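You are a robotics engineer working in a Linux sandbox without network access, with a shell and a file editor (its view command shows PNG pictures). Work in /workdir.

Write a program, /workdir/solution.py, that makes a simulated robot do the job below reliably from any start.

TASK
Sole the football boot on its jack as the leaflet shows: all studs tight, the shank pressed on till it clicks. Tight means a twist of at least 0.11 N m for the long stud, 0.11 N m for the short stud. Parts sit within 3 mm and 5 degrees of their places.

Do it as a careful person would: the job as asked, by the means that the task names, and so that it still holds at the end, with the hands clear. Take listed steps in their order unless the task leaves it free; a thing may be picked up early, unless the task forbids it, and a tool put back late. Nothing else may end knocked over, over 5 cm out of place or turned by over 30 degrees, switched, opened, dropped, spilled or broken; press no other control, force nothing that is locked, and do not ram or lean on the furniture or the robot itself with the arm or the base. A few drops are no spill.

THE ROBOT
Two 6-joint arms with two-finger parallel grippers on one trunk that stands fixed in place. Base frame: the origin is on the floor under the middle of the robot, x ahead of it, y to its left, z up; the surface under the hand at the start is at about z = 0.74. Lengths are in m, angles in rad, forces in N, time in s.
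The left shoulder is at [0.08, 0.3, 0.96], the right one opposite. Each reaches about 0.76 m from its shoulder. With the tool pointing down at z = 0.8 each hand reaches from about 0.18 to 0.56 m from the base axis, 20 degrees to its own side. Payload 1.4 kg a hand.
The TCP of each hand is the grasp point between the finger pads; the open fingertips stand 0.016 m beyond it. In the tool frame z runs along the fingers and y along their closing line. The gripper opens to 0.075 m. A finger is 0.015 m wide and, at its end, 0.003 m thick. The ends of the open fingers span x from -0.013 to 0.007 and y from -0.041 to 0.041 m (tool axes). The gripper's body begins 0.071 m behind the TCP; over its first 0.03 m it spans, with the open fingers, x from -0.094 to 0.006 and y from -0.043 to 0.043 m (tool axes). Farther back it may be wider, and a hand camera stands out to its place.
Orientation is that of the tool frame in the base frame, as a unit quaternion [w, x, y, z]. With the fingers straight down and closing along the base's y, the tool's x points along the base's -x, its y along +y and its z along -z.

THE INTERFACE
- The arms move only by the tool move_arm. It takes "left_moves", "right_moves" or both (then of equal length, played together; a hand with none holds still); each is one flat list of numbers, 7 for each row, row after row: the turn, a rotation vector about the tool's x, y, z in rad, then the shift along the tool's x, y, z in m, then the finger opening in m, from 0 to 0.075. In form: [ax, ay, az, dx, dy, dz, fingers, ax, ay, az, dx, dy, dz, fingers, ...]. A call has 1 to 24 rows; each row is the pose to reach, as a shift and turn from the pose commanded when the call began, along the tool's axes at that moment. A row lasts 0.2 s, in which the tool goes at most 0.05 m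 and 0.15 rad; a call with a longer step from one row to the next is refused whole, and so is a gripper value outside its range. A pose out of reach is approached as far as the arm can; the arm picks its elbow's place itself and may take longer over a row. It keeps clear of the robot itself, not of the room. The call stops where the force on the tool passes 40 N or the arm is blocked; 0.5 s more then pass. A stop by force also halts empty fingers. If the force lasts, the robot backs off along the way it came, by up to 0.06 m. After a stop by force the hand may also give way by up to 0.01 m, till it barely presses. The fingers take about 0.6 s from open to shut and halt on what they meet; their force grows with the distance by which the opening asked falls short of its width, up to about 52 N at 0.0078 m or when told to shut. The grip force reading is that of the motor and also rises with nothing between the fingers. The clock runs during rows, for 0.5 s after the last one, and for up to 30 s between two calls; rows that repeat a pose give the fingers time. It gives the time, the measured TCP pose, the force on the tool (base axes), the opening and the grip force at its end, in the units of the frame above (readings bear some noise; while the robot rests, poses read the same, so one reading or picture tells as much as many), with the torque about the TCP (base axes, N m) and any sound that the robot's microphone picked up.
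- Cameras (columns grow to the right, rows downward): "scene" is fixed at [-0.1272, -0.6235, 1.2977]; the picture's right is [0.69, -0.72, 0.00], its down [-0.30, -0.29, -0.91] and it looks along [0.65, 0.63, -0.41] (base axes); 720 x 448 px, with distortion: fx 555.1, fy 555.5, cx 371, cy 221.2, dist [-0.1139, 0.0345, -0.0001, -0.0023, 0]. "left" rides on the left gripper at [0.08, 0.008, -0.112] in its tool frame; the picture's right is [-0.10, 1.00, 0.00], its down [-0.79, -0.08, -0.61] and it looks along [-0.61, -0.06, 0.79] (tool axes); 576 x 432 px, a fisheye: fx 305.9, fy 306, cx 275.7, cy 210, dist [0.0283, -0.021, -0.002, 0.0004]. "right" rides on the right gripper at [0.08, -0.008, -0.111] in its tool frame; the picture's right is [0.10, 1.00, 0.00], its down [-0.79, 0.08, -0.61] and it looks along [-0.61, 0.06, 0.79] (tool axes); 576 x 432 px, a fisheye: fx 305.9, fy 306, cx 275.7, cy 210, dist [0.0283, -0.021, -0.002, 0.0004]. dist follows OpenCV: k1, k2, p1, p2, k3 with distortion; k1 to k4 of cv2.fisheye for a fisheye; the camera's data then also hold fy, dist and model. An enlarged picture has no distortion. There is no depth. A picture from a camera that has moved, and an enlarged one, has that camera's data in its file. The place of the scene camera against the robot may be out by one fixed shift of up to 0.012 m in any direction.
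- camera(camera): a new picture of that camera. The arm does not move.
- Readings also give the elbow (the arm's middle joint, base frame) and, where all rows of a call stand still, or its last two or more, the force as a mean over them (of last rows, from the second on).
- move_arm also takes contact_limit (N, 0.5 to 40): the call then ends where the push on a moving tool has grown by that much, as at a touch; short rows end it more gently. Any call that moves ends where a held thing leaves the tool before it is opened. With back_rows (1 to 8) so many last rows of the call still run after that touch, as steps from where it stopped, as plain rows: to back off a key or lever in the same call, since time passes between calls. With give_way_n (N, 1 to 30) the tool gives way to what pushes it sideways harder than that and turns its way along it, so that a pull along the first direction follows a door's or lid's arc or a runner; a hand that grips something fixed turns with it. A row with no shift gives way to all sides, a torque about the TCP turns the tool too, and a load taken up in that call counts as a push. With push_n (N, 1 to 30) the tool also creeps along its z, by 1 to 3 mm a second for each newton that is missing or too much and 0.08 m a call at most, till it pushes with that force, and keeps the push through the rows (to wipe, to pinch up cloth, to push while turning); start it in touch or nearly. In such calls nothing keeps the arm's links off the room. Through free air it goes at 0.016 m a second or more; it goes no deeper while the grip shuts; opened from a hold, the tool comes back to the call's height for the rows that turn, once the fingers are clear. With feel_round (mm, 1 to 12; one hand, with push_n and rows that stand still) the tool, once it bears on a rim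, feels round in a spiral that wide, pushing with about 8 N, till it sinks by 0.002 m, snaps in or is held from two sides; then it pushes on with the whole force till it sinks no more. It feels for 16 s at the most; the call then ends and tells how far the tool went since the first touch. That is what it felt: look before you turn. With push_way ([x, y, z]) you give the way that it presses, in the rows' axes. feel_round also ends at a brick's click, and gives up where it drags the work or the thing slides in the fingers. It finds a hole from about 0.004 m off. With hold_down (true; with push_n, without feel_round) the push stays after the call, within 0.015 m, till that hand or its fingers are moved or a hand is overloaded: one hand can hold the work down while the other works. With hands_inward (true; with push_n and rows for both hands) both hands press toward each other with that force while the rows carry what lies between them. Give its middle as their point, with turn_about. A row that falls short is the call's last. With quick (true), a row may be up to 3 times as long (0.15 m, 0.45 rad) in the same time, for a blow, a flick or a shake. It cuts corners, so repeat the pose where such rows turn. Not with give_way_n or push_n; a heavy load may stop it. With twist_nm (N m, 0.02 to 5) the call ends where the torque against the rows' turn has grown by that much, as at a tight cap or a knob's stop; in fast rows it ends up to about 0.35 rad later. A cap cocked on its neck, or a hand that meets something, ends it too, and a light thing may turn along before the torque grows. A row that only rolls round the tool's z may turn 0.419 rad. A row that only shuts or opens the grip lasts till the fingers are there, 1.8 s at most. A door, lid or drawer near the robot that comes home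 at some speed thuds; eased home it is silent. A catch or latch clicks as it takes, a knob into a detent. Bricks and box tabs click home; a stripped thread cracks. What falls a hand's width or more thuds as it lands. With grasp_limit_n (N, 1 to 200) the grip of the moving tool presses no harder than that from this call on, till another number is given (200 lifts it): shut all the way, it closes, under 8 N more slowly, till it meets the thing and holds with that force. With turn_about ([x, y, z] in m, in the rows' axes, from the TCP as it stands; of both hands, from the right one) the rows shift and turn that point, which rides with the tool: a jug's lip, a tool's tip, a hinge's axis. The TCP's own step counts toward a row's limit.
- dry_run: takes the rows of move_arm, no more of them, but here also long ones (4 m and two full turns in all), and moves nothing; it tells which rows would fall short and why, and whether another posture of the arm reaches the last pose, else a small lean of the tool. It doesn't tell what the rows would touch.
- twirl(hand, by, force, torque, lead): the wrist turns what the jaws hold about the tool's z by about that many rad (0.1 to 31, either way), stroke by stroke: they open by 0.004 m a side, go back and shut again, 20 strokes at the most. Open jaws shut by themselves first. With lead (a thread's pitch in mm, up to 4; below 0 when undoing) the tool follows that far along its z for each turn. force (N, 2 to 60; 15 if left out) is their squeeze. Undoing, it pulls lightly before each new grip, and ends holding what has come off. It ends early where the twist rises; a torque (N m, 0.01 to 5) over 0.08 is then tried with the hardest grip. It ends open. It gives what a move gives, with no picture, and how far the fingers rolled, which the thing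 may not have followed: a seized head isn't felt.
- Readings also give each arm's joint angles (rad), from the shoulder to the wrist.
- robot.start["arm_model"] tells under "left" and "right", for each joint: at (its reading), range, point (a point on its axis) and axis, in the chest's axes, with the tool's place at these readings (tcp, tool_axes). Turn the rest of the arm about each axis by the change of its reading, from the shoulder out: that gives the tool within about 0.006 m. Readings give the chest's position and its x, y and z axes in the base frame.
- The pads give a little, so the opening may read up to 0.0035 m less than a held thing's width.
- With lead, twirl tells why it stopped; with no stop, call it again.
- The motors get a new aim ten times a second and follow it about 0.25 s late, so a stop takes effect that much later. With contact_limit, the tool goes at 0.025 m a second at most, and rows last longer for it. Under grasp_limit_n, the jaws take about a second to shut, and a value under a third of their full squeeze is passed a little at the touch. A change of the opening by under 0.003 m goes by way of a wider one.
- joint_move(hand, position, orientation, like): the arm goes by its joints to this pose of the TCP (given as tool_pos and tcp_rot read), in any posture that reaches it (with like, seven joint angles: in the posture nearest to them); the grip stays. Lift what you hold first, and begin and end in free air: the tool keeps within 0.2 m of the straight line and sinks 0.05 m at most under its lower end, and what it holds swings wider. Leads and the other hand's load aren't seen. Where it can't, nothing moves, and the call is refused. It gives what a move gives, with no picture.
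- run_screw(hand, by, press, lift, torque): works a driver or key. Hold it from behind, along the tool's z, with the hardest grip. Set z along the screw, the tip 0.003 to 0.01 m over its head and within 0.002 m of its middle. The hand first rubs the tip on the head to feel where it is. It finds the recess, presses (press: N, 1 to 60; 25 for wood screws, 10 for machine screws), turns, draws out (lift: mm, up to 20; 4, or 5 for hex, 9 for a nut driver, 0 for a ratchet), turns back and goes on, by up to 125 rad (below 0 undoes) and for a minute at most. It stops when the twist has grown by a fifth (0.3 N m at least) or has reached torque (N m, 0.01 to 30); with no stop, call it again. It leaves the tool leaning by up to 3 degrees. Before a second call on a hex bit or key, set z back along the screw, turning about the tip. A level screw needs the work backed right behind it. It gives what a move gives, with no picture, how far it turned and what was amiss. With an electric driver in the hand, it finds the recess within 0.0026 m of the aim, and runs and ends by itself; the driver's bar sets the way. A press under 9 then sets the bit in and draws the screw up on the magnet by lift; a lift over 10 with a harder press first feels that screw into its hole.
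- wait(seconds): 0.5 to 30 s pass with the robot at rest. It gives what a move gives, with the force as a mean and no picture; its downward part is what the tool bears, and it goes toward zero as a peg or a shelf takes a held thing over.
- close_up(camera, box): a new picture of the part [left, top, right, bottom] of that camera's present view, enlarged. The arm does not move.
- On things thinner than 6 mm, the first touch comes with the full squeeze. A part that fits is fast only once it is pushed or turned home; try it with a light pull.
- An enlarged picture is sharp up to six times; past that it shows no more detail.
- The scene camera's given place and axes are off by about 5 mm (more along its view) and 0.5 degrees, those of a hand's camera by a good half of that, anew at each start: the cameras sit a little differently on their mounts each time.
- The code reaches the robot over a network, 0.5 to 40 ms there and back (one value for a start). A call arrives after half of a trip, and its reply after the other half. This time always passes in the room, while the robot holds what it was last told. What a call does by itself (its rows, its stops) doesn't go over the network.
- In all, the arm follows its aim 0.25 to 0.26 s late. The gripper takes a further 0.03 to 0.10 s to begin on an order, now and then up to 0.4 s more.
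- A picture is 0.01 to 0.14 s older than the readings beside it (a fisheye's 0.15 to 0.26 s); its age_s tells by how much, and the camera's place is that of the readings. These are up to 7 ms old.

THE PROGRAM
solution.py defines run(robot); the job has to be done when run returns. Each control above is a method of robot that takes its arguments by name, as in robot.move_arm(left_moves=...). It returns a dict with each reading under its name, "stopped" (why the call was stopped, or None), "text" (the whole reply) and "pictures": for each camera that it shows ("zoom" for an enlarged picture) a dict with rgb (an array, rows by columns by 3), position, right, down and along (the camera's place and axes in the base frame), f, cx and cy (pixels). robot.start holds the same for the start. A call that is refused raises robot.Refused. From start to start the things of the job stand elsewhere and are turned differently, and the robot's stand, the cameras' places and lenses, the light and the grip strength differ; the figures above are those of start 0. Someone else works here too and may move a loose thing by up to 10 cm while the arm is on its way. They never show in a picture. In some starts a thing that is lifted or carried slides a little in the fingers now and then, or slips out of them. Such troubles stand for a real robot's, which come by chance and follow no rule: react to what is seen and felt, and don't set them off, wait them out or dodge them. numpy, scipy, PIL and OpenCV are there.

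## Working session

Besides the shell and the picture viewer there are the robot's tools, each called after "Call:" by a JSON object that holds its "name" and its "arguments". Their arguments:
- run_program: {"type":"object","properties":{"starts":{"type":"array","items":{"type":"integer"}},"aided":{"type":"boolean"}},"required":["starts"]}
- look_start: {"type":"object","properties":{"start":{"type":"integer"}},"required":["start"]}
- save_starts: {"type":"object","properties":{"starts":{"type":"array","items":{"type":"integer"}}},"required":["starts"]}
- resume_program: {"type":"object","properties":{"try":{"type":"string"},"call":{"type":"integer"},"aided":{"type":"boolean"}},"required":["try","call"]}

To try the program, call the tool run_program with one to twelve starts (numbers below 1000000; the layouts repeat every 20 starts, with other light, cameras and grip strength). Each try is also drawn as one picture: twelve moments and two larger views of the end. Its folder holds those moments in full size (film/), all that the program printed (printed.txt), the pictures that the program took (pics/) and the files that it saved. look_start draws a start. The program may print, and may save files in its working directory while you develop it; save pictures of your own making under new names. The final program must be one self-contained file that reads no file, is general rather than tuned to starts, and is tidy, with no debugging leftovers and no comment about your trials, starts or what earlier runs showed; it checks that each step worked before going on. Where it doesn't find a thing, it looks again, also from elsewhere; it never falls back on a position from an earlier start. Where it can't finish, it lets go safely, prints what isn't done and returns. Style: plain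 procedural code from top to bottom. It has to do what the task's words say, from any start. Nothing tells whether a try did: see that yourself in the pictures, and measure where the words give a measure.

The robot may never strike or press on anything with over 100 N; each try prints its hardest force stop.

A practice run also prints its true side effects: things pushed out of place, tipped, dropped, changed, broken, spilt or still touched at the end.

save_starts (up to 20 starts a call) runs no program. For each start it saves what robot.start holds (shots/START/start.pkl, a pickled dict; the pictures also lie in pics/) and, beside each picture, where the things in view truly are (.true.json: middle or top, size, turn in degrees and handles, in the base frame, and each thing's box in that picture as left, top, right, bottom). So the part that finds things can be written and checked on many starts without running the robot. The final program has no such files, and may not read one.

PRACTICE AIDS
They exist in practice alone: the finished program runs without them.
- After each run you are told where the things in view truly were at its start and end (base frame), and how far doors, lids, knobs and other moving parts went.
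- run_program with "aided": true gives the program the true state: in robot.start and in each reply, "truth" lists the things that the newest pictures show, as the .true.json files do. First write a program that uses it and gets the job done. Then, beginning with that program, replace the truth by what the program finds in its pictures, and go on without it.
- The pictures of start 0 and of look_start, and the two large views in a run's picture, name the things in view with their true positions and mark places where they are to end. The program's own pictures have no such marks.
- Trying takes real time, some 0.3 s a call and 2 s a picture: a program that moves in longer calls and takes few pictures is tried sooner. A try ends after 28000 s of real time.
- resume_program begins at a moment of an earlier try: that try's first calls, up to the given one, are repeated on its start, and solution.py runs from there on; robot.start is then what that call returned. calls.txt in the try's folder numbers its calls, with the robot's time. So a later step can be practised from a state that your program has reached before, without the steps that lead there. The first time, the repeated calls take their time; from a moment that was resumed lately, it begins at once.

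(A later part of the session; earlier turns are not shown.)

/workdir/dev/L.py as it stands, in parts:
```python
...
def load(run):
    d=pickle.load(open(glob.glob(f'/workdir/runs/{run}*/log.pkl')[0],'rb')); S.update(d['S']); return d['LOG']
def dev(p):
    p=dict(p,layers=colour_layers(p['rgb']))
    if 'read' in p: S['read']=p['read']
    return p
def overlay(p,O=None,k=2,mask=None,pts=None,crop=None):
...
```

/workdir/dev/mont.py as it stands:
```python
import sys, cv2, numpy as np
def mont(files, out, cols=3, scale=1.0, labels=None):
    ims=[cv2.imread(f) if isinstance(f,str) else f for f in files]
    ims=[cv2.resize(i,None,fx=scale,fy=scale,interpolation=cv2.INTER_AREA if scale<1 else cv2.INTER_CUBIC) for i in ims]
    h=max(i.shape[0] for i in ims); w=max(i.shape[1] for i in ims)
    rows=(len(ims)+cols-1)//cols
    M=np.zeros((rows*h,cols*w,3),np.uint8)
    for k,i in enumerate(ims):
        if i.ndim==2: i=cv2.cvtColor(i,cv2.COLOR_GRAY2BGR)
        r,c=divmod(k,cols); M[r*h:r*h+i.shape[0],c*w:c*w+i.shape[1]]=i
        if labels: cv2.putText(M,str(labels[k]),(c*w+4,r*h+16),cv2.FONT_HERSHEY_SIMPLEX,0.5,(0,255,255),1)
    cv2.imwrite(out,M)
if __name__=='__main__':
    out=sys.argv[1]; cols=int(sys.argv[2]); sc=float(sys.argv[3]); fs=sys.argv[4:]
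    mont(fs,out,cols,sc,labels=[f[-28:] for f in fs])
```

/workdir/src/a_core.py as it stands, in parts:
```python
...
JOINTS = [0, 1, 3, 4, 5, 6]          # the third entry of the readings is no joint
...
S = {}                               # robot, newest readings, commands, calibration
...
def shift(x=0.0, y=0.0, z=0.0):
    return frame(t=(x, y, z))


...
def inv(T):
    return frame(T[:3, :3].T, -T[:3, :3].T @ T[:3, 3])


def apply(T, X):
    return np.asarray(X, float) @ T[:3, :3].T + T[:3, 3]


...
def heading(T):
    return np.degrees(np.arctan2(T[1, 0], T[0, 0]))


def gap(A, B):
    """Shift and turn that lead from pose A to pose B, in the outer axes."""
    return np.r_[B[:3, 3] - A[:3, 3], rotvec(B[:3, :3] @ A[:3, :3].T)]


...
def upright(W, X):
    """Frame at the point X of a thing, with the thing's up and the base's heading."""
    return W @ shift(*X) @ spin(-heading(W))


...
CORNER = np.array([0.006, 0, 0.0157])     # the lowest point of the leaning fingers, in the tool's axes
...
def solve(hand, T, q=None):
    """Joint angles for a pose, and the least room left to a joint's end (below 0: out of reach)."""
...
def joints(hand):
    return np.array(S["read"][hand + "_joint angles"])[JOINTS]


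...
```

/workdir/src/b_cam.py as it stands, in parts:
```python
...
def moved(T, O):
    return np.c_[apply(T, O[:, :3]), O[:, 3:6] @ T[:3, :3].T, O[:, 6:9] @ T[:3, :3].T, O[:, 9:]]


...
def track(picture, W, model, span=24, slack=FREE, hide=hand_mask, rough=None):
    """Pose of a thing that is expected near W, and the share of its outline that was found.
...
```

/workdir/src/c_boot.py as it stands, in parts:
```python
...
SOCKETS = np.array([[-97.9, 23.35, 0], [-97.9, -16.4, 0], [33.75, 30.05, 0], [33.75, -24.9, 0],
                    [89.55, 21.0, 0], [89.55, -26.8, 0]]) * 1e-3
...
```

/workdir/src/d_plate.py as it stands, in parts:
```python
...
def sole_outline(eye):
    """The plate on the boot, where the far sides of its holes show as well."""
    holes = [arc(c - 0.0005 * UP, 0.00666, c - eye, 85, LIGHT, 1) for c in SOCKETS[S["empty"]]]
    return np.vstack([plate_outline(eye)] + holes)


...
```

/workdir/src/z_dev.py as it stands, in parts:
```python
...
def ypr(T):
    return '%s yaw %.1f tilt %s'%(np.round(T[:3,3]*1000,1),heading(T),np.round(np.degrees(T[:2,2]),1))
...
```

```bash
cd /workdir && sed -n '/checkpoint home3/,$p' runs/036_start52/printed.txt | cut -c1-420; grep twists runs/036*/printed.txt | sed 's/\[.*\(, [-0-9.]*, [-0-9.]*, [-0-9.]*, [-0-9.]*\]\)/\1/'
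```

```text
== checkpoint home3 call 348 t 721.5 real 1523
 locate holder_rim [377.3 -75.4 762.1] yaw 79.7 tilt [-3.6 -1.9] 0.81 1.0 0.0005565027700173194
 stock {3: 'silver', 5: 'silver'}
   miss [-17.3   4.7 -38.1  50.3  12.2   2.2]
   miss [  0.7  -4.9 -12.7  -5.7   3.1  -2.4]
   miss [ 0.8 -0.7 -9.8 -0.6  0.5 -0.1]
   miss [-1.6 -0.1 -1.4 -1.1 -0.1  3.3]
  on closing [ 0.8 -0.6  0.4] [-0.14 -0.32  0.09] 0.0157
   miss [  7.6   2.9 -19.4   5.5  -4.5   2.6]
   miss [ -1.6  -2.3   3.1   0.  -16.2  -1.8]
   miss [-0.4  0.2  0.7 -3.8  0.7 -4.9]
  bore right [-1.3 -0.1 -0. ] [-0.  0.  0.] 1.0
  spigot [ 0.1 -0.1] [0. 0.] [0.39 0.27]
  stud [2.  2.5 3.7] yaw 57.1 tilt [-0.4 -0.6] place [0.1 0.  0. ] 0.0156
== checkpoint in4 call 375 t 758.3 real 1588
  turned [-0.8  0.   5.1] [ -0.15  -0.57 -13.04]
   end 78 [  5.7   2.3  -0.6 -12.7   2.8   6.7]
   end -14 [  0.8   6.8  -6.9  18.6 -11.8  -7.9]
   end 78 [  6.1   1.5   2.    9.9 -15.3  -2.4]
   end -14 [-0.2  1.7 -0.9  4.2 -4.7  0.4]
   end 78 [ 2.2  1.2  3.2  4.  -6.5 -1.7]
   end -14 [ 0.8  2.1  2.1  4.3 -2.4 -3.4]
   end 78 [  2.5   1.6   3.3  -0.4 -13.4  -4.9]
  sole share right 0.0851465931147206
 locate plate_outline [ 740.1 -137.5  952.2] yaw -19.3 tilt [1.8 2.5] 0.31 0.3 0.016944997578927503
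  sole share right 0.26560609018153425
 locate plate_outline [ 661.9 -153.1  951.4] yaw 145.3 tilt [-4.9 -8.3] 0.33 0.29 0.002679140769565645
  sole share right 0.24194662225291463
 locate plate_outline [ 706.9 -208.7  944. ] yaw 141.6 tilt [-4.5 -8.8] 0.33 0.23 0.006035560217659311
   end -14 [  4.    0.7  -6.  -18.9  15.7  -6.6]
   end 78 [-0.1  1.   3.1  7.9 -1.4  3.4]
   end 78 [ 4.  -0.9 -1.3 -4.1  4.6  0.9]
   end -14 [ -1.9  -1.    2.3   9.9 -11.2   3.9]
  sole share right 0.4318687430478309
 locate plate_outline [532.1 108.2 932.3] yaw -71.8 tilt [1.2 1.8] 0.49 0.2 0.0016240788062289687
   end 78 [ -6.4  -0.9 -33.4 -41.   94.5   0.4]
  sole share right 0.10426325907497455
 locate plate_outline [ 823.8 -155.4  930.7] yaw -18.0 tilt [-4.   1.2] 0.31 0.48 0.018617561943432892
   end -14 [-0.   0.2 -8.8 -5.4 10.2  4.5]
  sole share right 0.3482142857142857
 locate plate_outline [589.5 148.  917.1] yaw -124.3 tilt [-2.2  3. ] 0.51 0.23 0.002207928693015787
r t=848.6 err [ 5.4 10.7 15.1] lag [   3   99 -182  173   59  -10] F [-10.3, -3.9, -1.5] T [-0.08, 0.14, -0.01] w 0.0378 0.0 stops so far: 1, the hardest at 40 N stopped in row 3 (right hand): the force on the tool passed its limit at 40 N (the readings are from after the stop); the commanded pose is now the measured one
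r t=849.9 err [ 8.5 11.9 16.6] lag [   7   98 -185  195   72  -13] F [-11.9, -5.8, -1.6] T [0.08, 0.02, 0.03] w 0.0378 0.0 right hand out of reach, approached as far as the arm can: row 2 (row 2: the arm can't take that pose from this posture; short by 0.005 m and 0.035 rad) stops so far: 2, the hardest at 40 N stopped in row 3 (right hand): the force on the tool passed its limit at 40 N (the readings are from after 
   end 78 [-18.9 -10.9 -39.1 -84.1 144.2 -13.3]
r t=851.2 err [20.8 -0.2 11.9] lag [  163 -3098  6274 -4189   895  1916] F [-7.9, -5.5, -0.7] T [-0.01, 0.16, 0.04] w 0.0381 0.1 right hand out of reach, approached as far as the arm can: row 3 (row 3: the arm can't take that pose from this posture; short by 0.026 m and 0.122 rad) stops so far: 3, the hardest at 40 N stopped in row 4 (right hand): the force on the tool passed its limit at 40 N (the readings are from 
   end -14 [  -10.2    -0.9     2.9    26.    139.  -1627.1]
r t=854.9 err [14.8 -0.1 21.7] lag [   120   5471 -11080   6513    627   1474] F [-4.1, -3.1, -0.1] T [0.06, 0.0, 0.04] w 0.0381 0.2 right hand out of reach, approached as far as the arm can: row 15 (row 15: the arm can't take that pose from this posture; short by 0.001 m and 0.105 rad) stops so far: 3, the hardest at 40 N
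   end 78 [  -1.3   -4.6    0.1 -156.4 -108.5 1645.9]
r t=858.6 err [30.9 26.7 79.1] lag [  -131  13497 -27434  14746   -675  -1292] F [0.2, 0.6, 5.9] T [0.06, 0.12, -0.06] w 0.0378 0.1 right hand out of reach, approached as far as the arm can: row 15 (row 15: the arm can't take that pose from this posture; short by 0.002 m and 0.14 rad) stops so far: 3, the hardest at 40 N
  sole share right 0.525894538606403
 locate plate_outline [561.3 106.  965.2] yaw -90.9 tilt [-7.5 -4.8] 0.53 0.98 0.00021386128587086472
   end -14 [  -10.6    -6.6    -1.1   324.6   134.1 -1511.7]
r t=860.2 err [20.8 22.3 54.2] lag [ -120  2558 -5084  3361  -638 -1434] F [-24.9, -13.0, -2.1] T [0.07, 0.24, -0.09] w 0.0377 0.0 right hand out of reach, approached as far as the arm can: row 2 (row 2: the arm can't take that pose from this posture; short by 0.001 m and 0.105 rad) stops so far: 3, the hardest at 40 N
  sole share right 0.32285372249458444
 locate plate_outline [701.6 230.  965.2] yaw 68.0 tilt [0. 0.] 0.32 0.0 0.02
r t=863.3 err [17.3 14.8 24.9] lag [  -8 -488 1055 -556   -7  -54] F [4.5, 1.7, 2.2] T [0.02, 0.06, 0.01] w 0.0379 0.1 stops so far: 3, the hardest at 40 N
  sole share right 0.3173050041934582
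 locate plate_outline [692.7 211.1 965.2] yaw 68.0 tilt [0. 0.] 0.32 0.0 0.02
r t=866.4 err [13.2 12.7  6.4] lag [  -7 -360  733 -383   -3  -57] F [5.7, 3.2, 0.9] T [-0.02, 0.06, 0.03] w 0.0379 0.2 stops so far: 4, the hardest at 40 N stopped in row 5 (right hand): the force on the tool passed its limit at 40 N (the readings are from after the stop); the commanded pose is now the measured one
  sole share right 0.27606771835321275
 locate plate_outline [680.7 185.  965.2] yaw 68.0 tilt [0. 0.] 0.32 0.0 0.02
r t=868.9 err [-6.  -2.8 -6.5] lag [   1  151 -323  170    5    1] F [-30.4, -14.7, -9.3] T [-0.01, 0.16, -0.02] w 0.0379 0.2 right hand out of reach, approached as far as the arm can: row 3 (row 3: the arm can't take that pose from this posture; short by 0.008 m and 0.0 rad) stops so far: 4, the hardest at 40 N
r t=871.0 err [  1.2   0.1 -10.5] lag [  1 -39  40 -26   0   0] F [8.5, 3.8, 1.1] T [-0.05, 0.04, 0.0] w 0.0378 0.0 stops so far: 4, the hardest at 40 N
   end 78 [ -3.7 -11.1   5.1  63.3  64.4  42. ]
r t=872.4 err [21.1  4.2 12. ] lag [ -150  4638 -9392  5806  -796 -2165] F [-4.7, -1.6, 0.7] T [0.02, -0.01, -0.06] w 0.0377 0.0 right hand out of reach, approached as far as the arm can: row 4 (row 4: the arm can't take that pose from this posture; short by 0.001 m and 0.087 rad) stops so far: 4, the hardest at 40 N
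   end -14 [   -3.3     1.4    -0.8   268.    170.2 -1865.7]
r t=874.2 err [ 6.2 22.7 64.1] lag [  -33  3591 -7135  4551    -3  -945] F [-17.6, -7.0, -1.0] T [0.14, -0.37, -0.03] w 0.0379 0.1 right hand out of reach, approached as far as the arm can: row 6 (row 6: the arm can't take that pose from this posture; short by 0.005 m and 0.175 rad) stops so far: 4, the hardest at 40 N
   end 78 [  17.8   -3.7   -1.    37.   347.  -640.1]
r t=875.2 err [22.3 10.3 28.5] lag [   6 -367  807 -405   26   49] F [6.9, 2.9, 0.2] T [0.06, 0.07, 0.05] w 0.0379 0.0 right hand out of reach, approached as far as the arm can: row 2 (row 2: the arm can't take that pose from this posture; short by 0.01 m and 0.122 rad) stops so far: 5, the hardest at 40 N stopped in row 2 (right hand): the force on the tool passed its limit at 40 N (the readings are from after the s
   end -14 [   12.      2.8    -1.6   427.    419.1 -2187.4]
r t=880.0 err [ 3.2 21.6 64.3] lag [  -144   5174 -10303   5913   -594   -975] F [-2.2, 0.1, 3.2] T [0.04, 0.09, -0.05] w 0.0384 0.5 right hand out of reach, approached as far as the arm can: row 20 (row 20: the arm can't take that pose from this posture; short by 0.005 m and 0.192 rad) stops so far: 5, the hardest at 40 N
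   end 78 [  1.7   2.1   4.3 -34.  -39.6  14.4]
r t=881.0 err [42.6 -1.  69.8] lag [   158  -9818  20204 -11050    730   1356] F [-1.5, -1.7, 9.3] T [0.07, 0.29, -0.09] w 0.0384 0.7 right hand out of reach, approached as far as the arm can: row 2 (row 2: the arm can't take that pose from this posture; short by 0.002 m and 0.122 rad) stops so far: 5, the hardest at 40 N
  sole share right 0.31103092783505154
 locate plate_outline [609.3 172.  942.5] yaw -126.4 tilt [-5.5  0.8] 0.55 0.29 0.002672531033932791
r t=883.3 err [10.5 17.1 35.6] lag [ -14 -332  775 -393    2 -116] F [8.5, 2.5, 0.8] T [0.03, 0.09, 0.0] w 0.0381 0.1 stops so far: 6, the hardest at 40 N stopped in row 2 (right hand): the force on the tool passed its limit at 40 N (the readings are from after the stop); the commanded pose is now the measured one
r t=885.6 err [ 2.4  1.6 16.7] lag [ -4  20  20  -7 -11  -3] F [5.9, 0.7, 4.0] T [0.0, 0.14, 0.01] w 0.0381 0.7 stops so far: 6, the hardest at 40 N
   end -14 [  -16.1     6.5   -42.8   104.9   221.4 -1583. ]
Not done: short studs, shank (row 22 steps farther than a row can; nothing moved).
l t=887.8 err [ 1.  -3.7  6.3] lag [-11   7  17 -14   3   0] F [1.2, 1.7, 1.2] T [0.01, -0.02, -0.03] w 0.0747 0.1 stops so far: 6, the hardest at 40 N
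r t=893.4 err [0.8 0.7 6.7] lag [ 1 26 -4  9  6  2] F [1.5, -0.5, -0.1] T [0.03, -0.02, 0.03] w 0.038 0.1 stops so far: 6, the hardest at 40 N
real time 1870
runs/036_start52/printed.txt: twists , 0.05, 0.08, 0.29, 0.45] turned 2224 range 41 -69 strokes 21 55.4
runs/036_start52/printed.txt: twists , 0.06, 0.1, 0.33, 0.46] turned 2224 range 40 -70 strokes 21 54.8
runs/036_start52/printed.txt: twists , 0.12, 0.1, 0.21, 0.49] turned 2224 range 28 -82 strokes 22 56.8
runs/036_start52/printed.txt: twists , 0.08, 0.13, 0.31, 0.44] turned 2174 range 81 -5 strokes 27 54.5
runs/036_start63/printed.txt: twists , 0.09, 0.07, 0.22, 0.6] turned 2224 range 42 -68 strokes 21 58.1
runs/036_start63/printed.txt: twists , 0.07, 0.09, 0.24, 0.64] turned 2224 range 41 -69 strokes 21 55.4
runs/036_start71/printed.txt: twists , 0.1, 0.13, 0.24, 0.44] turned 2224 range 42 -68 strokes 21 59.2
runs/036_start71/printed.txt: twists , 0.07, 0.1, 0.35, 0.27] turned 2224 range 41 -69 strokes 21 45.7
runs/036_start71/printed.txt: twists , 0.05, 0.08, 0.43, 0.58] turned 2180 range 23 -75 strokes 23 46.9
runs/036_start71/printed.txt: twists , 0.06, 0.05, 0.36, 0.48] turned 2174 range 81 -5 strokes 26 46.9
runs/036_start71/printed.txt: twists , 0.09, 0.09, 0.28, 0.56] turned 2174 range 74 -12 strokes 26 59.5
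runs/036_start71/printed.txt: twists , 0.06, 0.09, 0.2, 0.39] turned 2114 range 89 -21 strokes 21 56.0
```

```bash
cd /workdir && sed -n '/checkpoint doneshortstuds/,/checkpoint shankleft call 530/p' runs/036_start71/printed.txt | cut -c1-330; tail -22 runs/036_start66/calls.txt; ls runs/036_start66/pics | tail -5
```

```text
== checkpoint doneshortstuds call 476 t 1014.3 real 2051
 locate shank_outline [ 586.4 -160.5  751. ] yaw 119.0 tilt [-0.7 -1.3] 0.8 1.0 0.0014739611070235476
 shank right [ 586.4 -160.5  751. ] yaw 119.0 tilt [-0.7 -1.3] [(-90, 0, 30), (-90, 0, 35), (-90, 0, 42), (180, 40, 30)]
   miss [ -2.   -2.6 -31.8  10.8   1.9  12. ]
   miss [-4.   3.8 -4.1  9.6 11.5 11.5]
   miss [ 0.9 -0.8 -4.5 -1.8 -2.3 -1.2]
   miss [-1.2  0.4 -0.6 -0.4  0.7 -4.9]
   miss [-0.6  0.1 -0.3 -2.9 -1.5 -2. ]
  down [ 1.1  0.1  0.6 -4.8 -4.  -0.9]
  on closing [0.6 0.6 0.2] [-0.12 -0.13  0.07] 0.0685
== checkpoint shankright call 492 t 1037.0 real 2087
 spot [380. 120. 748.] yaw -75.0 tilt [0. 0.] 0.8589767138337976
 locate shank_outline [382.9 106.4 751. ] yaw 111.4 tilt [-0.4  0.1] 0.89 1.0 0.0021278481718815527
 shank left [382.9 106.4 751. ] yaw 111.4 tilt [-0.4  0.1] [(-90, 0, 30), (180, 0, 30), (180, 0, 35), (180, 0, 42)]
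 locate shank_outline [308.7 150.  754.7] yaw 112.8 tilt [ 1.3 -1.4] 0.76 0.97 0.0024154614755710017
 shank left [308.7 150.  754.7] yaw 112.8 tilt [ 1.3 -1.4] [(-90, 0, 30), (180, 0, 30), (180, -10, 30), (180, -10, 35)]
   miss [  4.3   3.2 -36.7 -65.7 -23.3 -18.3]
   miss [ -0.9   0.1  -5.7 -12.4  11.2 -13. ]
   miss [-0.4  0.8  0.4  4.3 -1.6 13.3]
l t=1076.4 err [ 1.4  0.  10.4] lag [ -1  40  10 -46  -7  -1] F [1.7, -0.7, -2.1] T [0.01, -0.03, 0.04] w 0.0746 0.0 left hand out of reach, approached as far as the arm can: row 3 (row 3: the arm would meet the robot's body; short by 0.003 m and 0.0 rad)
  down [ 0.4  0.2 -7.6  4.3 -1.6 13.3]
l t=1079.8 err [ -0.3  -0.6 -38.6] lag [  -5 -156  -34  192   -6   -7] F [0.3, 0.0, -0.3] T [-0.02, 0.01, -0.02] w 0.075 0.1 left hand out of reach, approached as far as the arm can: row 1 (row 1: the arm would meet the robot's body; short by 0.014 m and 0.0 rad)
l t=1080.5 err [  47.1  -27.2 -131.6] lag [ -132  -705   114   425  -411 -1045] F [0.4, 0.7, 0.1] T [-0.02, 0.0, -0.02] w 0.075 0.0 left hand out of reach, approached as far as the arm can: row 1 (row 1: the arm would meet the robot's body; short by 0.019 m and 0.122 rad)
 locate shank_outline [310.7 153.2 751. ] yaw 112.5 tilt [ 0.3 -0. ] 0.92 0.98 0.00212902463064762
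 shank left [310.7 153.2 751. ] yaw 112.5 tilt [ 0.3 -0. ] [(-90, 0, 30), (180, 0, 30), (180, -10, 30), (180, 0, 35)]
   miss [ -0.2   2.6 -42.5   4.2  38.4 -16.9]
   miss [  0.7   0.8 -11.8  -1.8   3.8   7.5]
   miss [ 0.  -0.3 -0.9 -1.2 -5.  -6.1]
  on closing [-3.   0.   0.3] [-0.03  1.31  0.06] 0.0207
== checkpoint shankleft call 530 t 1096.0 real 2173
99 172.1 s move_arm
100 177.5 s move_arm
101 183.3 s move_arm
102 188.6 s move_arm
103 192.2 s move_arm
104 192.2 s camera
105 195.0 s move_arm
106 200.0 s move_arm
107 204.9 s move_arm
108 210.9 s move_arm
109 217.1 s move_arm
110 222.4 s move_arm
111 226.0 s move_arm
112 226.1 s camera
113 228.9 s move_arm
114 234.3 s move_arm
115 235.6 s move_arm
116 235.7 s camera
117 237.2 s move_arm
118 237.2 s camera
119 241.4 s move_arm
120 243.6 s move_arm
141_left.png
146_left.json
146_left.png
148_left.json
148_left.png
```

```bash
cd /workdir/dev && python - <<'EOF'
from L import *
for run,t0,t1 in (('036_start66',105,245),('036_start52',755,850)):
    L=load(run); h='left' if '66' in run else 'right'
    print(np.array(S['arm'][h]['range'])[JOINTS].T)
    for i,p in enumerate(L):
        r=p['read']
        if t0<r['time_s']<t1 and p['camera']==h:
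            S['read']=r
            q,rm=solve(h,p['aim'][h],joints(h))
            print(i,r['time_s'],'yaw %.0f'%((heading(p['tool'])+360)%360-180),np.round(p['tool'][:3,3]*1000),'q',joints(h),'aim q',np.round(q,2),round(rm,2),'err',np.round(gap(p['aim'][h],p['tool'])*1000).astype(int))
EOF
```

```text
[[-2.58309 -1.53589  0.03491 -1.53589  0.03491 -2.05949]
 [ 3.01942  2.05949  3.05433  1.53589  3.10669  2.05949]]
35 112.2 yaw -67 [557. 188. 927.] q [ 0.089  0.702  1.155  0.901  0.956 -0.951] aim q [ 0.09  0.72  1.15  0.9   0.97 -0.98] 0.64 err [ -1  -1  10 -21   2  18]
36 112.2 yaw -67 [557. 188. 927.] q [ 0.089  0.702  1.155  0.901  0.956 -0.951] aim q [ 0.09  0.72  1.15  0.9   0.97 -0.98] 0.64 err [ -1  -1  10 -21   2  18]
37 118.1 yaw 42 [557. 183. 926.] q [0.361 0.714 1.134 0.922 2.187 0.977] aim q [0.36 0.72 1.12 0.93 2.18 0.98] 0.61 err [-1  1  2  3 -3  0]
38 121.2 yaw -67 [558. 192. 925.] q [ 0.089  0.71   1.141  0.918  0.974 -0.974] aim q [ 0.09  0.72  1.12  0.93  0.97 -0.98] 0.61 err [-2  0  0  4  2  8]
39 124.4 yaw 42 [558. 181. 927.] q [0.367 0.716 1.136 0.911 2.199 0.974] aim q [0.37 0.72 1.13 0.92 2.2  0.98] 0.62 err [ 0  1  1  0 -1 -4]
40 157.6 yaw 42 [556. 180. 929.] q [0.374 0.712 1.131 0.925 2.204 0.99 ] aim q [0.37 0.72 1.13 0.92 2.2  0.99] 0.61 err [ 0  1  2 -1  0  0]
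41 192.2 yaw 42 [557. 181. 928.] q [0.372 0.707 1.143 0.909 2.204 0.979] aim q [0.37 0.72 1.13 0.92 2.21 0.98] 0.62 err [ 0  1  1 -1 -4 -2]
42 226.0 yaw 42 [557. 180. 927.] q [0.37  0.709 1.145 0.908 2.199 0.976] aim q [0.37 0.72 1.13 0.92 2.2  0.99] 0.61 err [ 0  1  0 -3 -3 -6]
43 235.6 yaw -63 [555. 196. 925.] q [ 0.084  0.744  1.075  0.991  0.984 -0.937] aim q [ 0.09  0.77  1.04  1.    0.98 -0.93] 0.54 err [-5  5  0  1  3  6]
44 237.2 yaw -81 [562. 188. 928.] q [ 0.084  1.063  0.461  1.494  0.908 -1.307] aim q [ 0.09  1.05  0.49  1.48  0.91 -1.31] 0.06 err [ 1  1  3  1 -2  6]
[[-2.58309 -1.53589  0.03491 -1.53589  0.03491 -2.05949]
 [ 3.01942  2.05949  3.05433  1.53589  3.10669  2.05949]]
129 755.2 yaw 58 [551.   1. 947.] q [ 0.483  0.745  1.07   0.618  1.237 -0.396] aim q [ 0.48  0.73  1.11  0.59  1.25 -0.4 ] 0.76 err [1 3 5 6 5 6]
131 761.3 yaw -17 [552.   7. 947.] q [0.654 0.888 0.794 0.874 2.087 0.756] aim q [0.65 0.89 0.8  0.9  2.1  0.77] 0.45 err [  2   7   5  17 -18  18]
132 761.3 yaw -17 [552.   7. 947.] q [0.654 0.888 0.794 0.874 2.087 0.756] aim q [0.65 0.89 0.8  0.9  2.1  0.77] 0.45 err [  2   7   5  17 -18  18]
133 766.6 yaw 79 [549.  -5. 942.] q [ 0.436  0.888  0.801  0.909  1.021 -0.773] aim q [ 0.44  0.9   0.76  0.93  1.02 -0.78] 0.41 err [-3 -1 -6 -2 14 -8]
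134 769.5 yaw -17 [548.   4. 950.] q [0.658 0.888 0.775 0.915 2.101 0.77 ] aim q [0.66 0.89 0.77 0.92 2.1  0.77] 0.42 err [ 0  1  2  4 -5  5]
135 772.4 yaw 81 [556.  -1. 953.] q [ 0.44   0.944  0.654  0.993  1.031 -0.785] aim q [ 0.44  0.96  0.64  1.    1.02 -0.79] 0.29 err [-2  0  6  1 -8 -6]
136 775.3 yaw -19 [549.   8. 943.] q [0.661 0.885 0.808 0.876 2.096 0.784] aim q [0.66 0.89 0.8  0.89 2.1  0.79] 0.45 err [ 0 -1  1  6 -1  3]
137 778.2 yaw 82 [560.  -0. 955.] q [ 0.438  0.955  0.637  0.983  1.03  -0.784] aim q [ 0.44  0.98  0.61  0.99  1.02 -0.79] 0.26 err [ -1   0   6   1 -11  -5]
138 781.1 yaw -19 [547.   9. 940.] q [0.663 0.874 0.841 0.855 2.101 0.785] aim q [0.67 0.89 0.81 0.87 2.1  0.79] 0.46 err [-1 -2 -1  1 -1  7]
139 784.0 yaw 82 [563.   0. 960.] q [ 0.435  0.965  0.6    0.997  1.021 -0.785] aim q [ 0.44  0.99  0.59  1.    1.02 -0.79] 0.24 err [  0   0   9   9 -14  -1]
140 786.9 yaw -20 [550.  14. 952.] q [0.665 0.876 0.803 0.86  2.093 0.787] aim q [0.67 0.9  0.79 0.89 2.11 0.8 ] 0.44 err [  2   2   9  22 -18  12]
141 789.6 yaw -20 [550.  14. 951.] q [0.665 0.876 0.805 0.862 2.093 0.787] aim q [0.67 0.9  0.79 0.89 2.11 0.8 ] 0.44 err [  1   2   8  20 -15  12]
142 792.5 yaw -19 [549.  12. 958.] q [0.667 0.904 0.721 0.937 2.1   0.789] aim q [0.67 0.91 0.71 0.95 2.11 0.8 ] 0.36 err [ 0  0  3  4 -4  8]
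143 795.5 yaw -19 [549.  11. 977.] q [0.665 0.977 0.499 1.096 2.1   0.789] aim q [0.67 0.98 0.49 1.1  2.11 0.8 ] 0.14 err [ 0 -1 -1  0  5  5]
144 800.4 yaw 82 [566.   1. 963.] q [ 0.438  0.97   0.583  0.995  1.037 -0.78 ] aim q [ 0.44  0.99  0.58  1.    1.03 -0.78] 0.23 err [  1   0   9   4 -19  -6]
145 826.6 yaw 82 [562.   2. 961.] q [ 0.44   0.953  0.623  0.977  1.028 -0.775] aim q [ 0.44  0.99  0.57  1.    1.02 -0.78] 0.22 err [-3  0  5  3 -6 -5]
146 829.5 yaw -18 [553.  13. 940.] q [0.663 0.951 0.698 0.935 2.103 0.792] aim q [0.67 0.96 0.69 0.94 2.11 0.8 ] 0.34 err [ 1  0  2  6 -2  7]
147 832.4 yaw 84 [572.   3. 976.] q [ 0.433  0.998  0.49   1.028  1.023 -0.785] aim q [ 0.43  1.04  0.48  1.05  1.02 -0.79] 0.13 err [  4   1  22  23 -49  -3]
148 835.0 yaw 83 [569.   1. 965.] q [ 0.433  1.016  0.487  1.047  1.023 -0.785] aim q [ 0.43  1.04  0.48  1.06  1.02 -0.79] 0.13 err [  1   0  10  10 -16  -2]
149 839.2 yaw -20 [552.  12. 951.] q [0.663 0.906 0.745 0.908 2.103 0.791] aim q [0.67 0.92 0.76 0.9  2.11 0.8 ] 0.41 err [  1   0  12  13 -13   4]
150 841.9 yaw -19 [550.  11. 948.] q [0.663 0.906 0.754 0.908 2.103 0.791] aim q [0.67 0.92 0.76 0.9  2.11 0.8 ] 0.41 err [ 0 -1  8  6 -3  3]
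151 846.3 yaw 88 [584.  15. 986.] q [ 0.438  1.098  0.291  1.059  1.002 -0.78 ] aim q [ 0.44  1.19  0.35  1.21  1.02 -0.78] -0.04 err [  20   14   57  103 -173   10]
152 848.6 yaw 82 [570.  12. 944.] q [ 0.433  1.073  0.473  1.019  0.965 -0.778] aim q [ 0.43  1.08  0.47  1.02  0.96 -0.78] 0.12 err [0 0 0 0 0 0]
```

```bash
cd /workdir/dev && python - <<'EOF'
from L import *
ims=[]
L=load('036_start52')
for i in (133,135,139,140,141,144,145,146,147):
    p=dev(L[i]); h=p['camera']
    S['boot']=p['boot']; S['empty']=p['empty']
    W0=p['boot'][h]
    W,share=track(p,W0,sole_outline,rough=plate_rim)
    O=moved(W,sole_outline(apply(inv(W),p['T'][:3,3])))
    K=upright(W,SOCKETS[4])
    print(i,round(share,2),ypr(W),'|',ypr(inv(K)@p['tool']@shift(*CORNER)),p['read']['right_contact_force'])
    ims.append(overlay(p,O,k=1))
mont(ims,'/workdir/dev/m1.png',3,1.0)
EOF
```

```text
133 0.97 [540.2  93.4 924.8] yaw -92.2 tilt [-2.7 -1.8] | [-6.3 -2.1  3.8] yaw -102.6 tilt [ 8.2 36.5] [-5.3, -1.5, -2.0]
135 0.97 [547.8  96.6 939.7] yaw -92.3 tilt [-4.8 -2.7] | [-7.2 -1.7  1.4] yaw -102.7 tilt [ 7.  35.6] [-9.8, -3.6, -2.7]
139 0.99 [551.8  98.6 948.8] yaw -92.1 tilt [-6.  -3.2] | [-3.7 -1.8 -0.1] yaw -102.7 tilt [ 7.1 36.1] [-9.5, -3.1, -2.6]
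140 0.09 [552.8  84.9 941.4] yaw -96.3 tilt [-15.9  -0.5] | [-7.9 20.5 -5. ] yaw 164.4 tilt [26.9 -5.4] [-3.9, -3.8, -1.3]
141 0.27 [556.9  98.5 940.4] yaw -97.4 tilt [18.8 -4. ] | [-9.7  6.5  1.3] yaw 155.2 tilt [50.8 -7.8] [0.2, -0.4, 0.4]
144 0.97 [552.4  98.8 951.2] yaw -92.1 tilt [-6.3 -3.4] | [-0.9 -1.3 -0.3] yaw -102.4 tilt [ 7.9 35.6] [-9.3, -3.5, -3.1]
145 0.96 [550.3  97.8 944.8] yaw -90.9 tilt [-5.3 -3. ] | [-4.5  1.   4.5] yaw -102.1 tilt [ 8.1 36.2] [-8.3, -3.5, -3.3]
146 0.99 [539.1 101.4 928.7] yaw -90.9 tilt [-4.5 -4. ] | [0.8 0.6 0.3] yaw 166.1 tilt [35.2 -9.7] [-3.1, -2.1, -2.3]
147 0.43 [558.2 116.6 958.1] yaw -91.9 tilt [-1.6 -5.5] | [ -0.5 -16.2  13. ] yaw -96.6 tilt [12.3 35.1] [-7.5, -3.5, 0.4]
```

View /workdir/dev/m1.png

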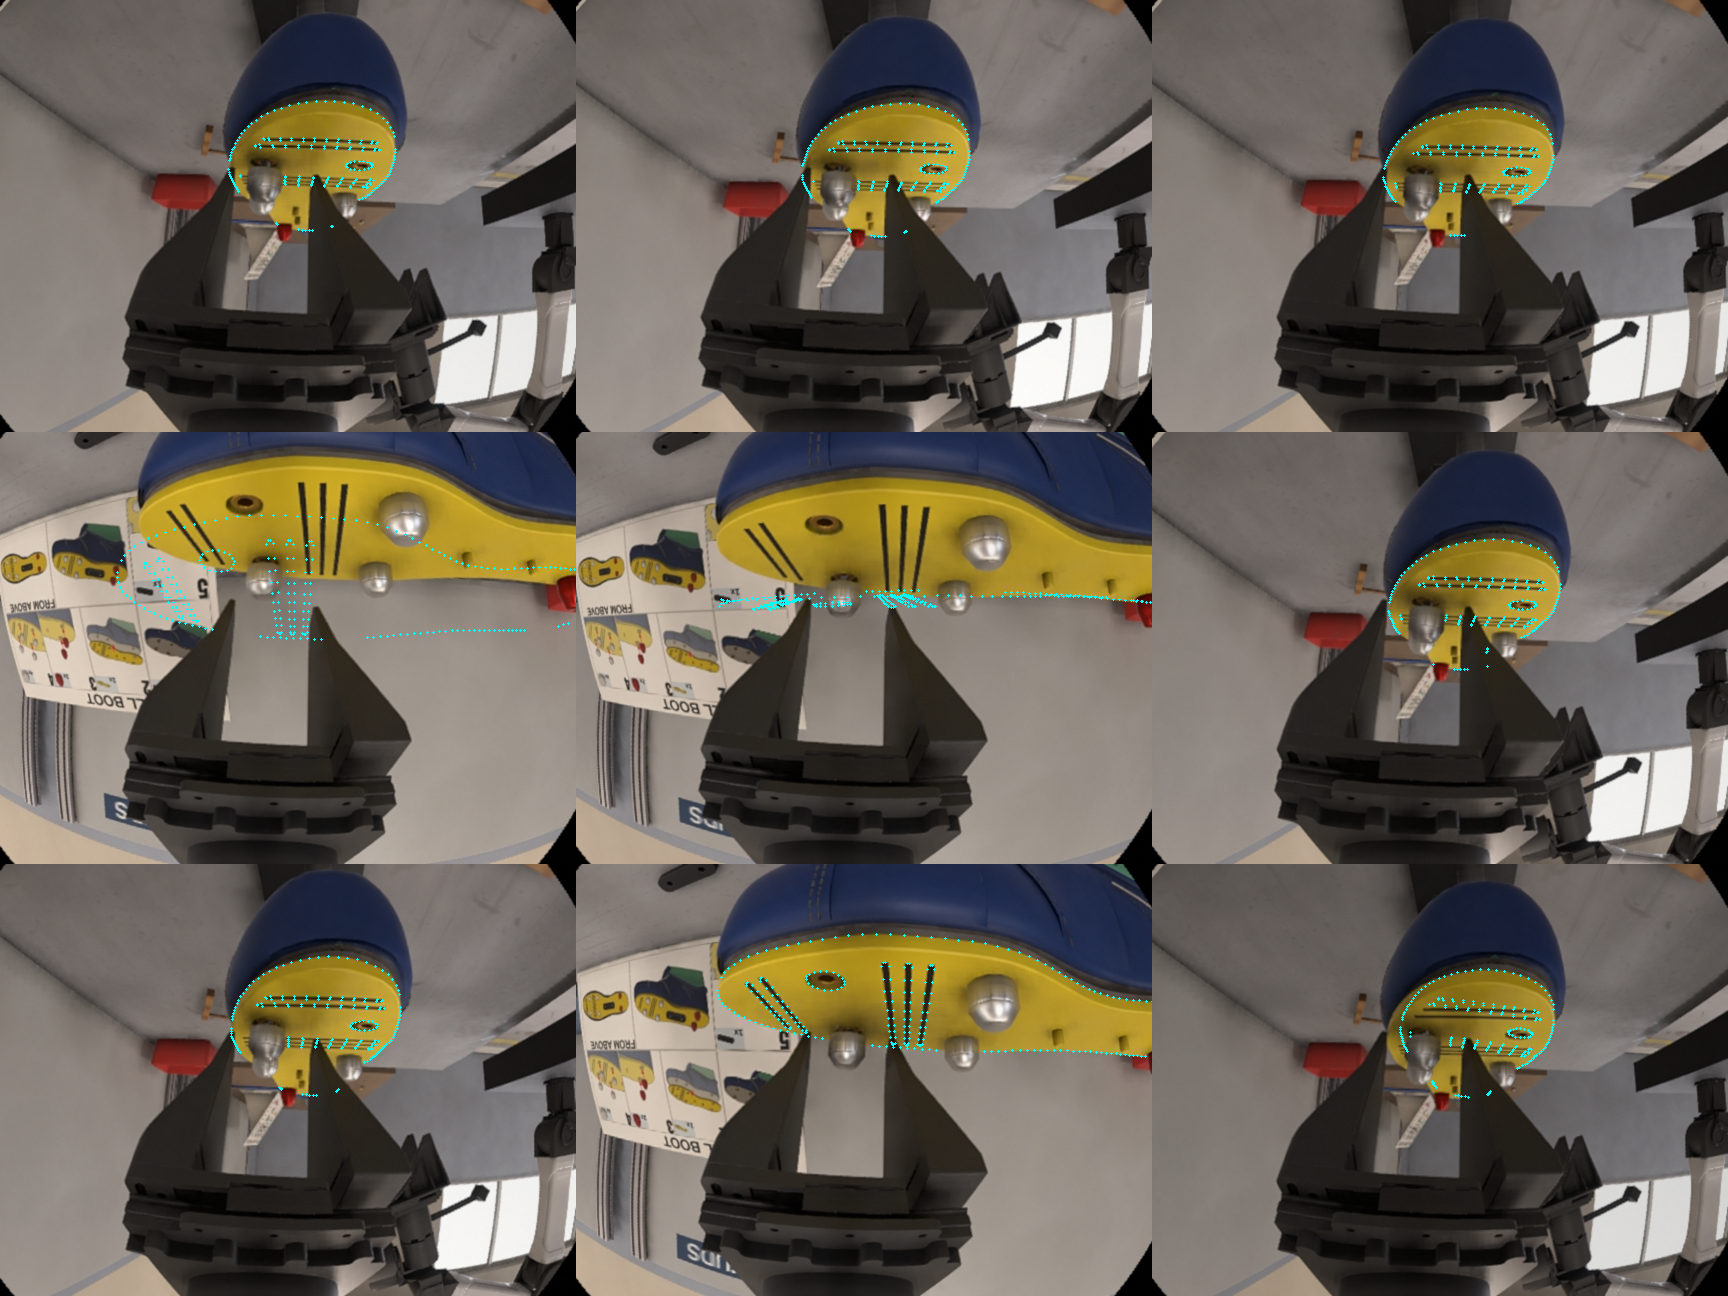

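```bash
cd /workdir && ls src dev old runs | head -120 && wc -l src/*.py && cat build.sh
```

```text
dev:
L.py
a1.py
a2.py
a3.py
a4.py
a5.py
a6.py
a7.py
a8.py
e1.py
e10.py
e11.py
e12.py
e13.py
e13h.py
e14.py
e15.py
e16.py
e16h.py
e17.py
e18.py
e19.py
e2.py
e20.py
e21.py
e3.py
e4.py
e5.py
e6.py
e6h.py
e7.py
e8.py
e9.py
ed.py
f1.py
f2.py
g1.py
g2.py
g3.py
h1.py
h2.py
h3.py
h4.py
h5.py
h6.py
h7.py
h8.py
hp.py
k1.py
k10.py
k11.py
k12.py
k2.py
k3.py
k4.py
k5.py
k6.py
k7.py
k8.py
k9.py
kin.py
lib0.py
ls.py
m1.png
m2.png
mont.py
off.py
picks.pkl
pk.py
plate.pkl
s1.py
s2.py
s3.py
s4.py
s5.py
s6.py
sh.py
show.py
sole.pkl
sp.py
t1.py
t10.py
t11.py
t12.py
t13.py
t14.py
t2.py
t3.py
t4.py
t5.py
t6.py
t7.py
t8.py
t9.py
vis0.py

old:
src_a
src_b
src_c
src_d
src_e

runs:
002_start8
003_start0
004_start0
005_start0
006_start0
007_start0
008_start0
009_start0
010_start0
011_start0
012_start0
013_start0
014_start0
015_start0
016_start0
  300 src/a_core.py
  373 src/b_cam.py
   38 src/c_boot.py
   77 src/d_plate.py
   65 src/e_holder.py
   31 src/f_stud.py
   25 src/g_shank.py
  143 src/h_way.py
   93 src/i_plate.py
  269 src/j_stud.py
  161 src/k_shank.py
   62 src/m_run.py
   41 src/z_dev.py
 1678 total
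#!/bin/bash
cat src/[a-y]_*.py src/z_dev.py "$@" > solution.py
```

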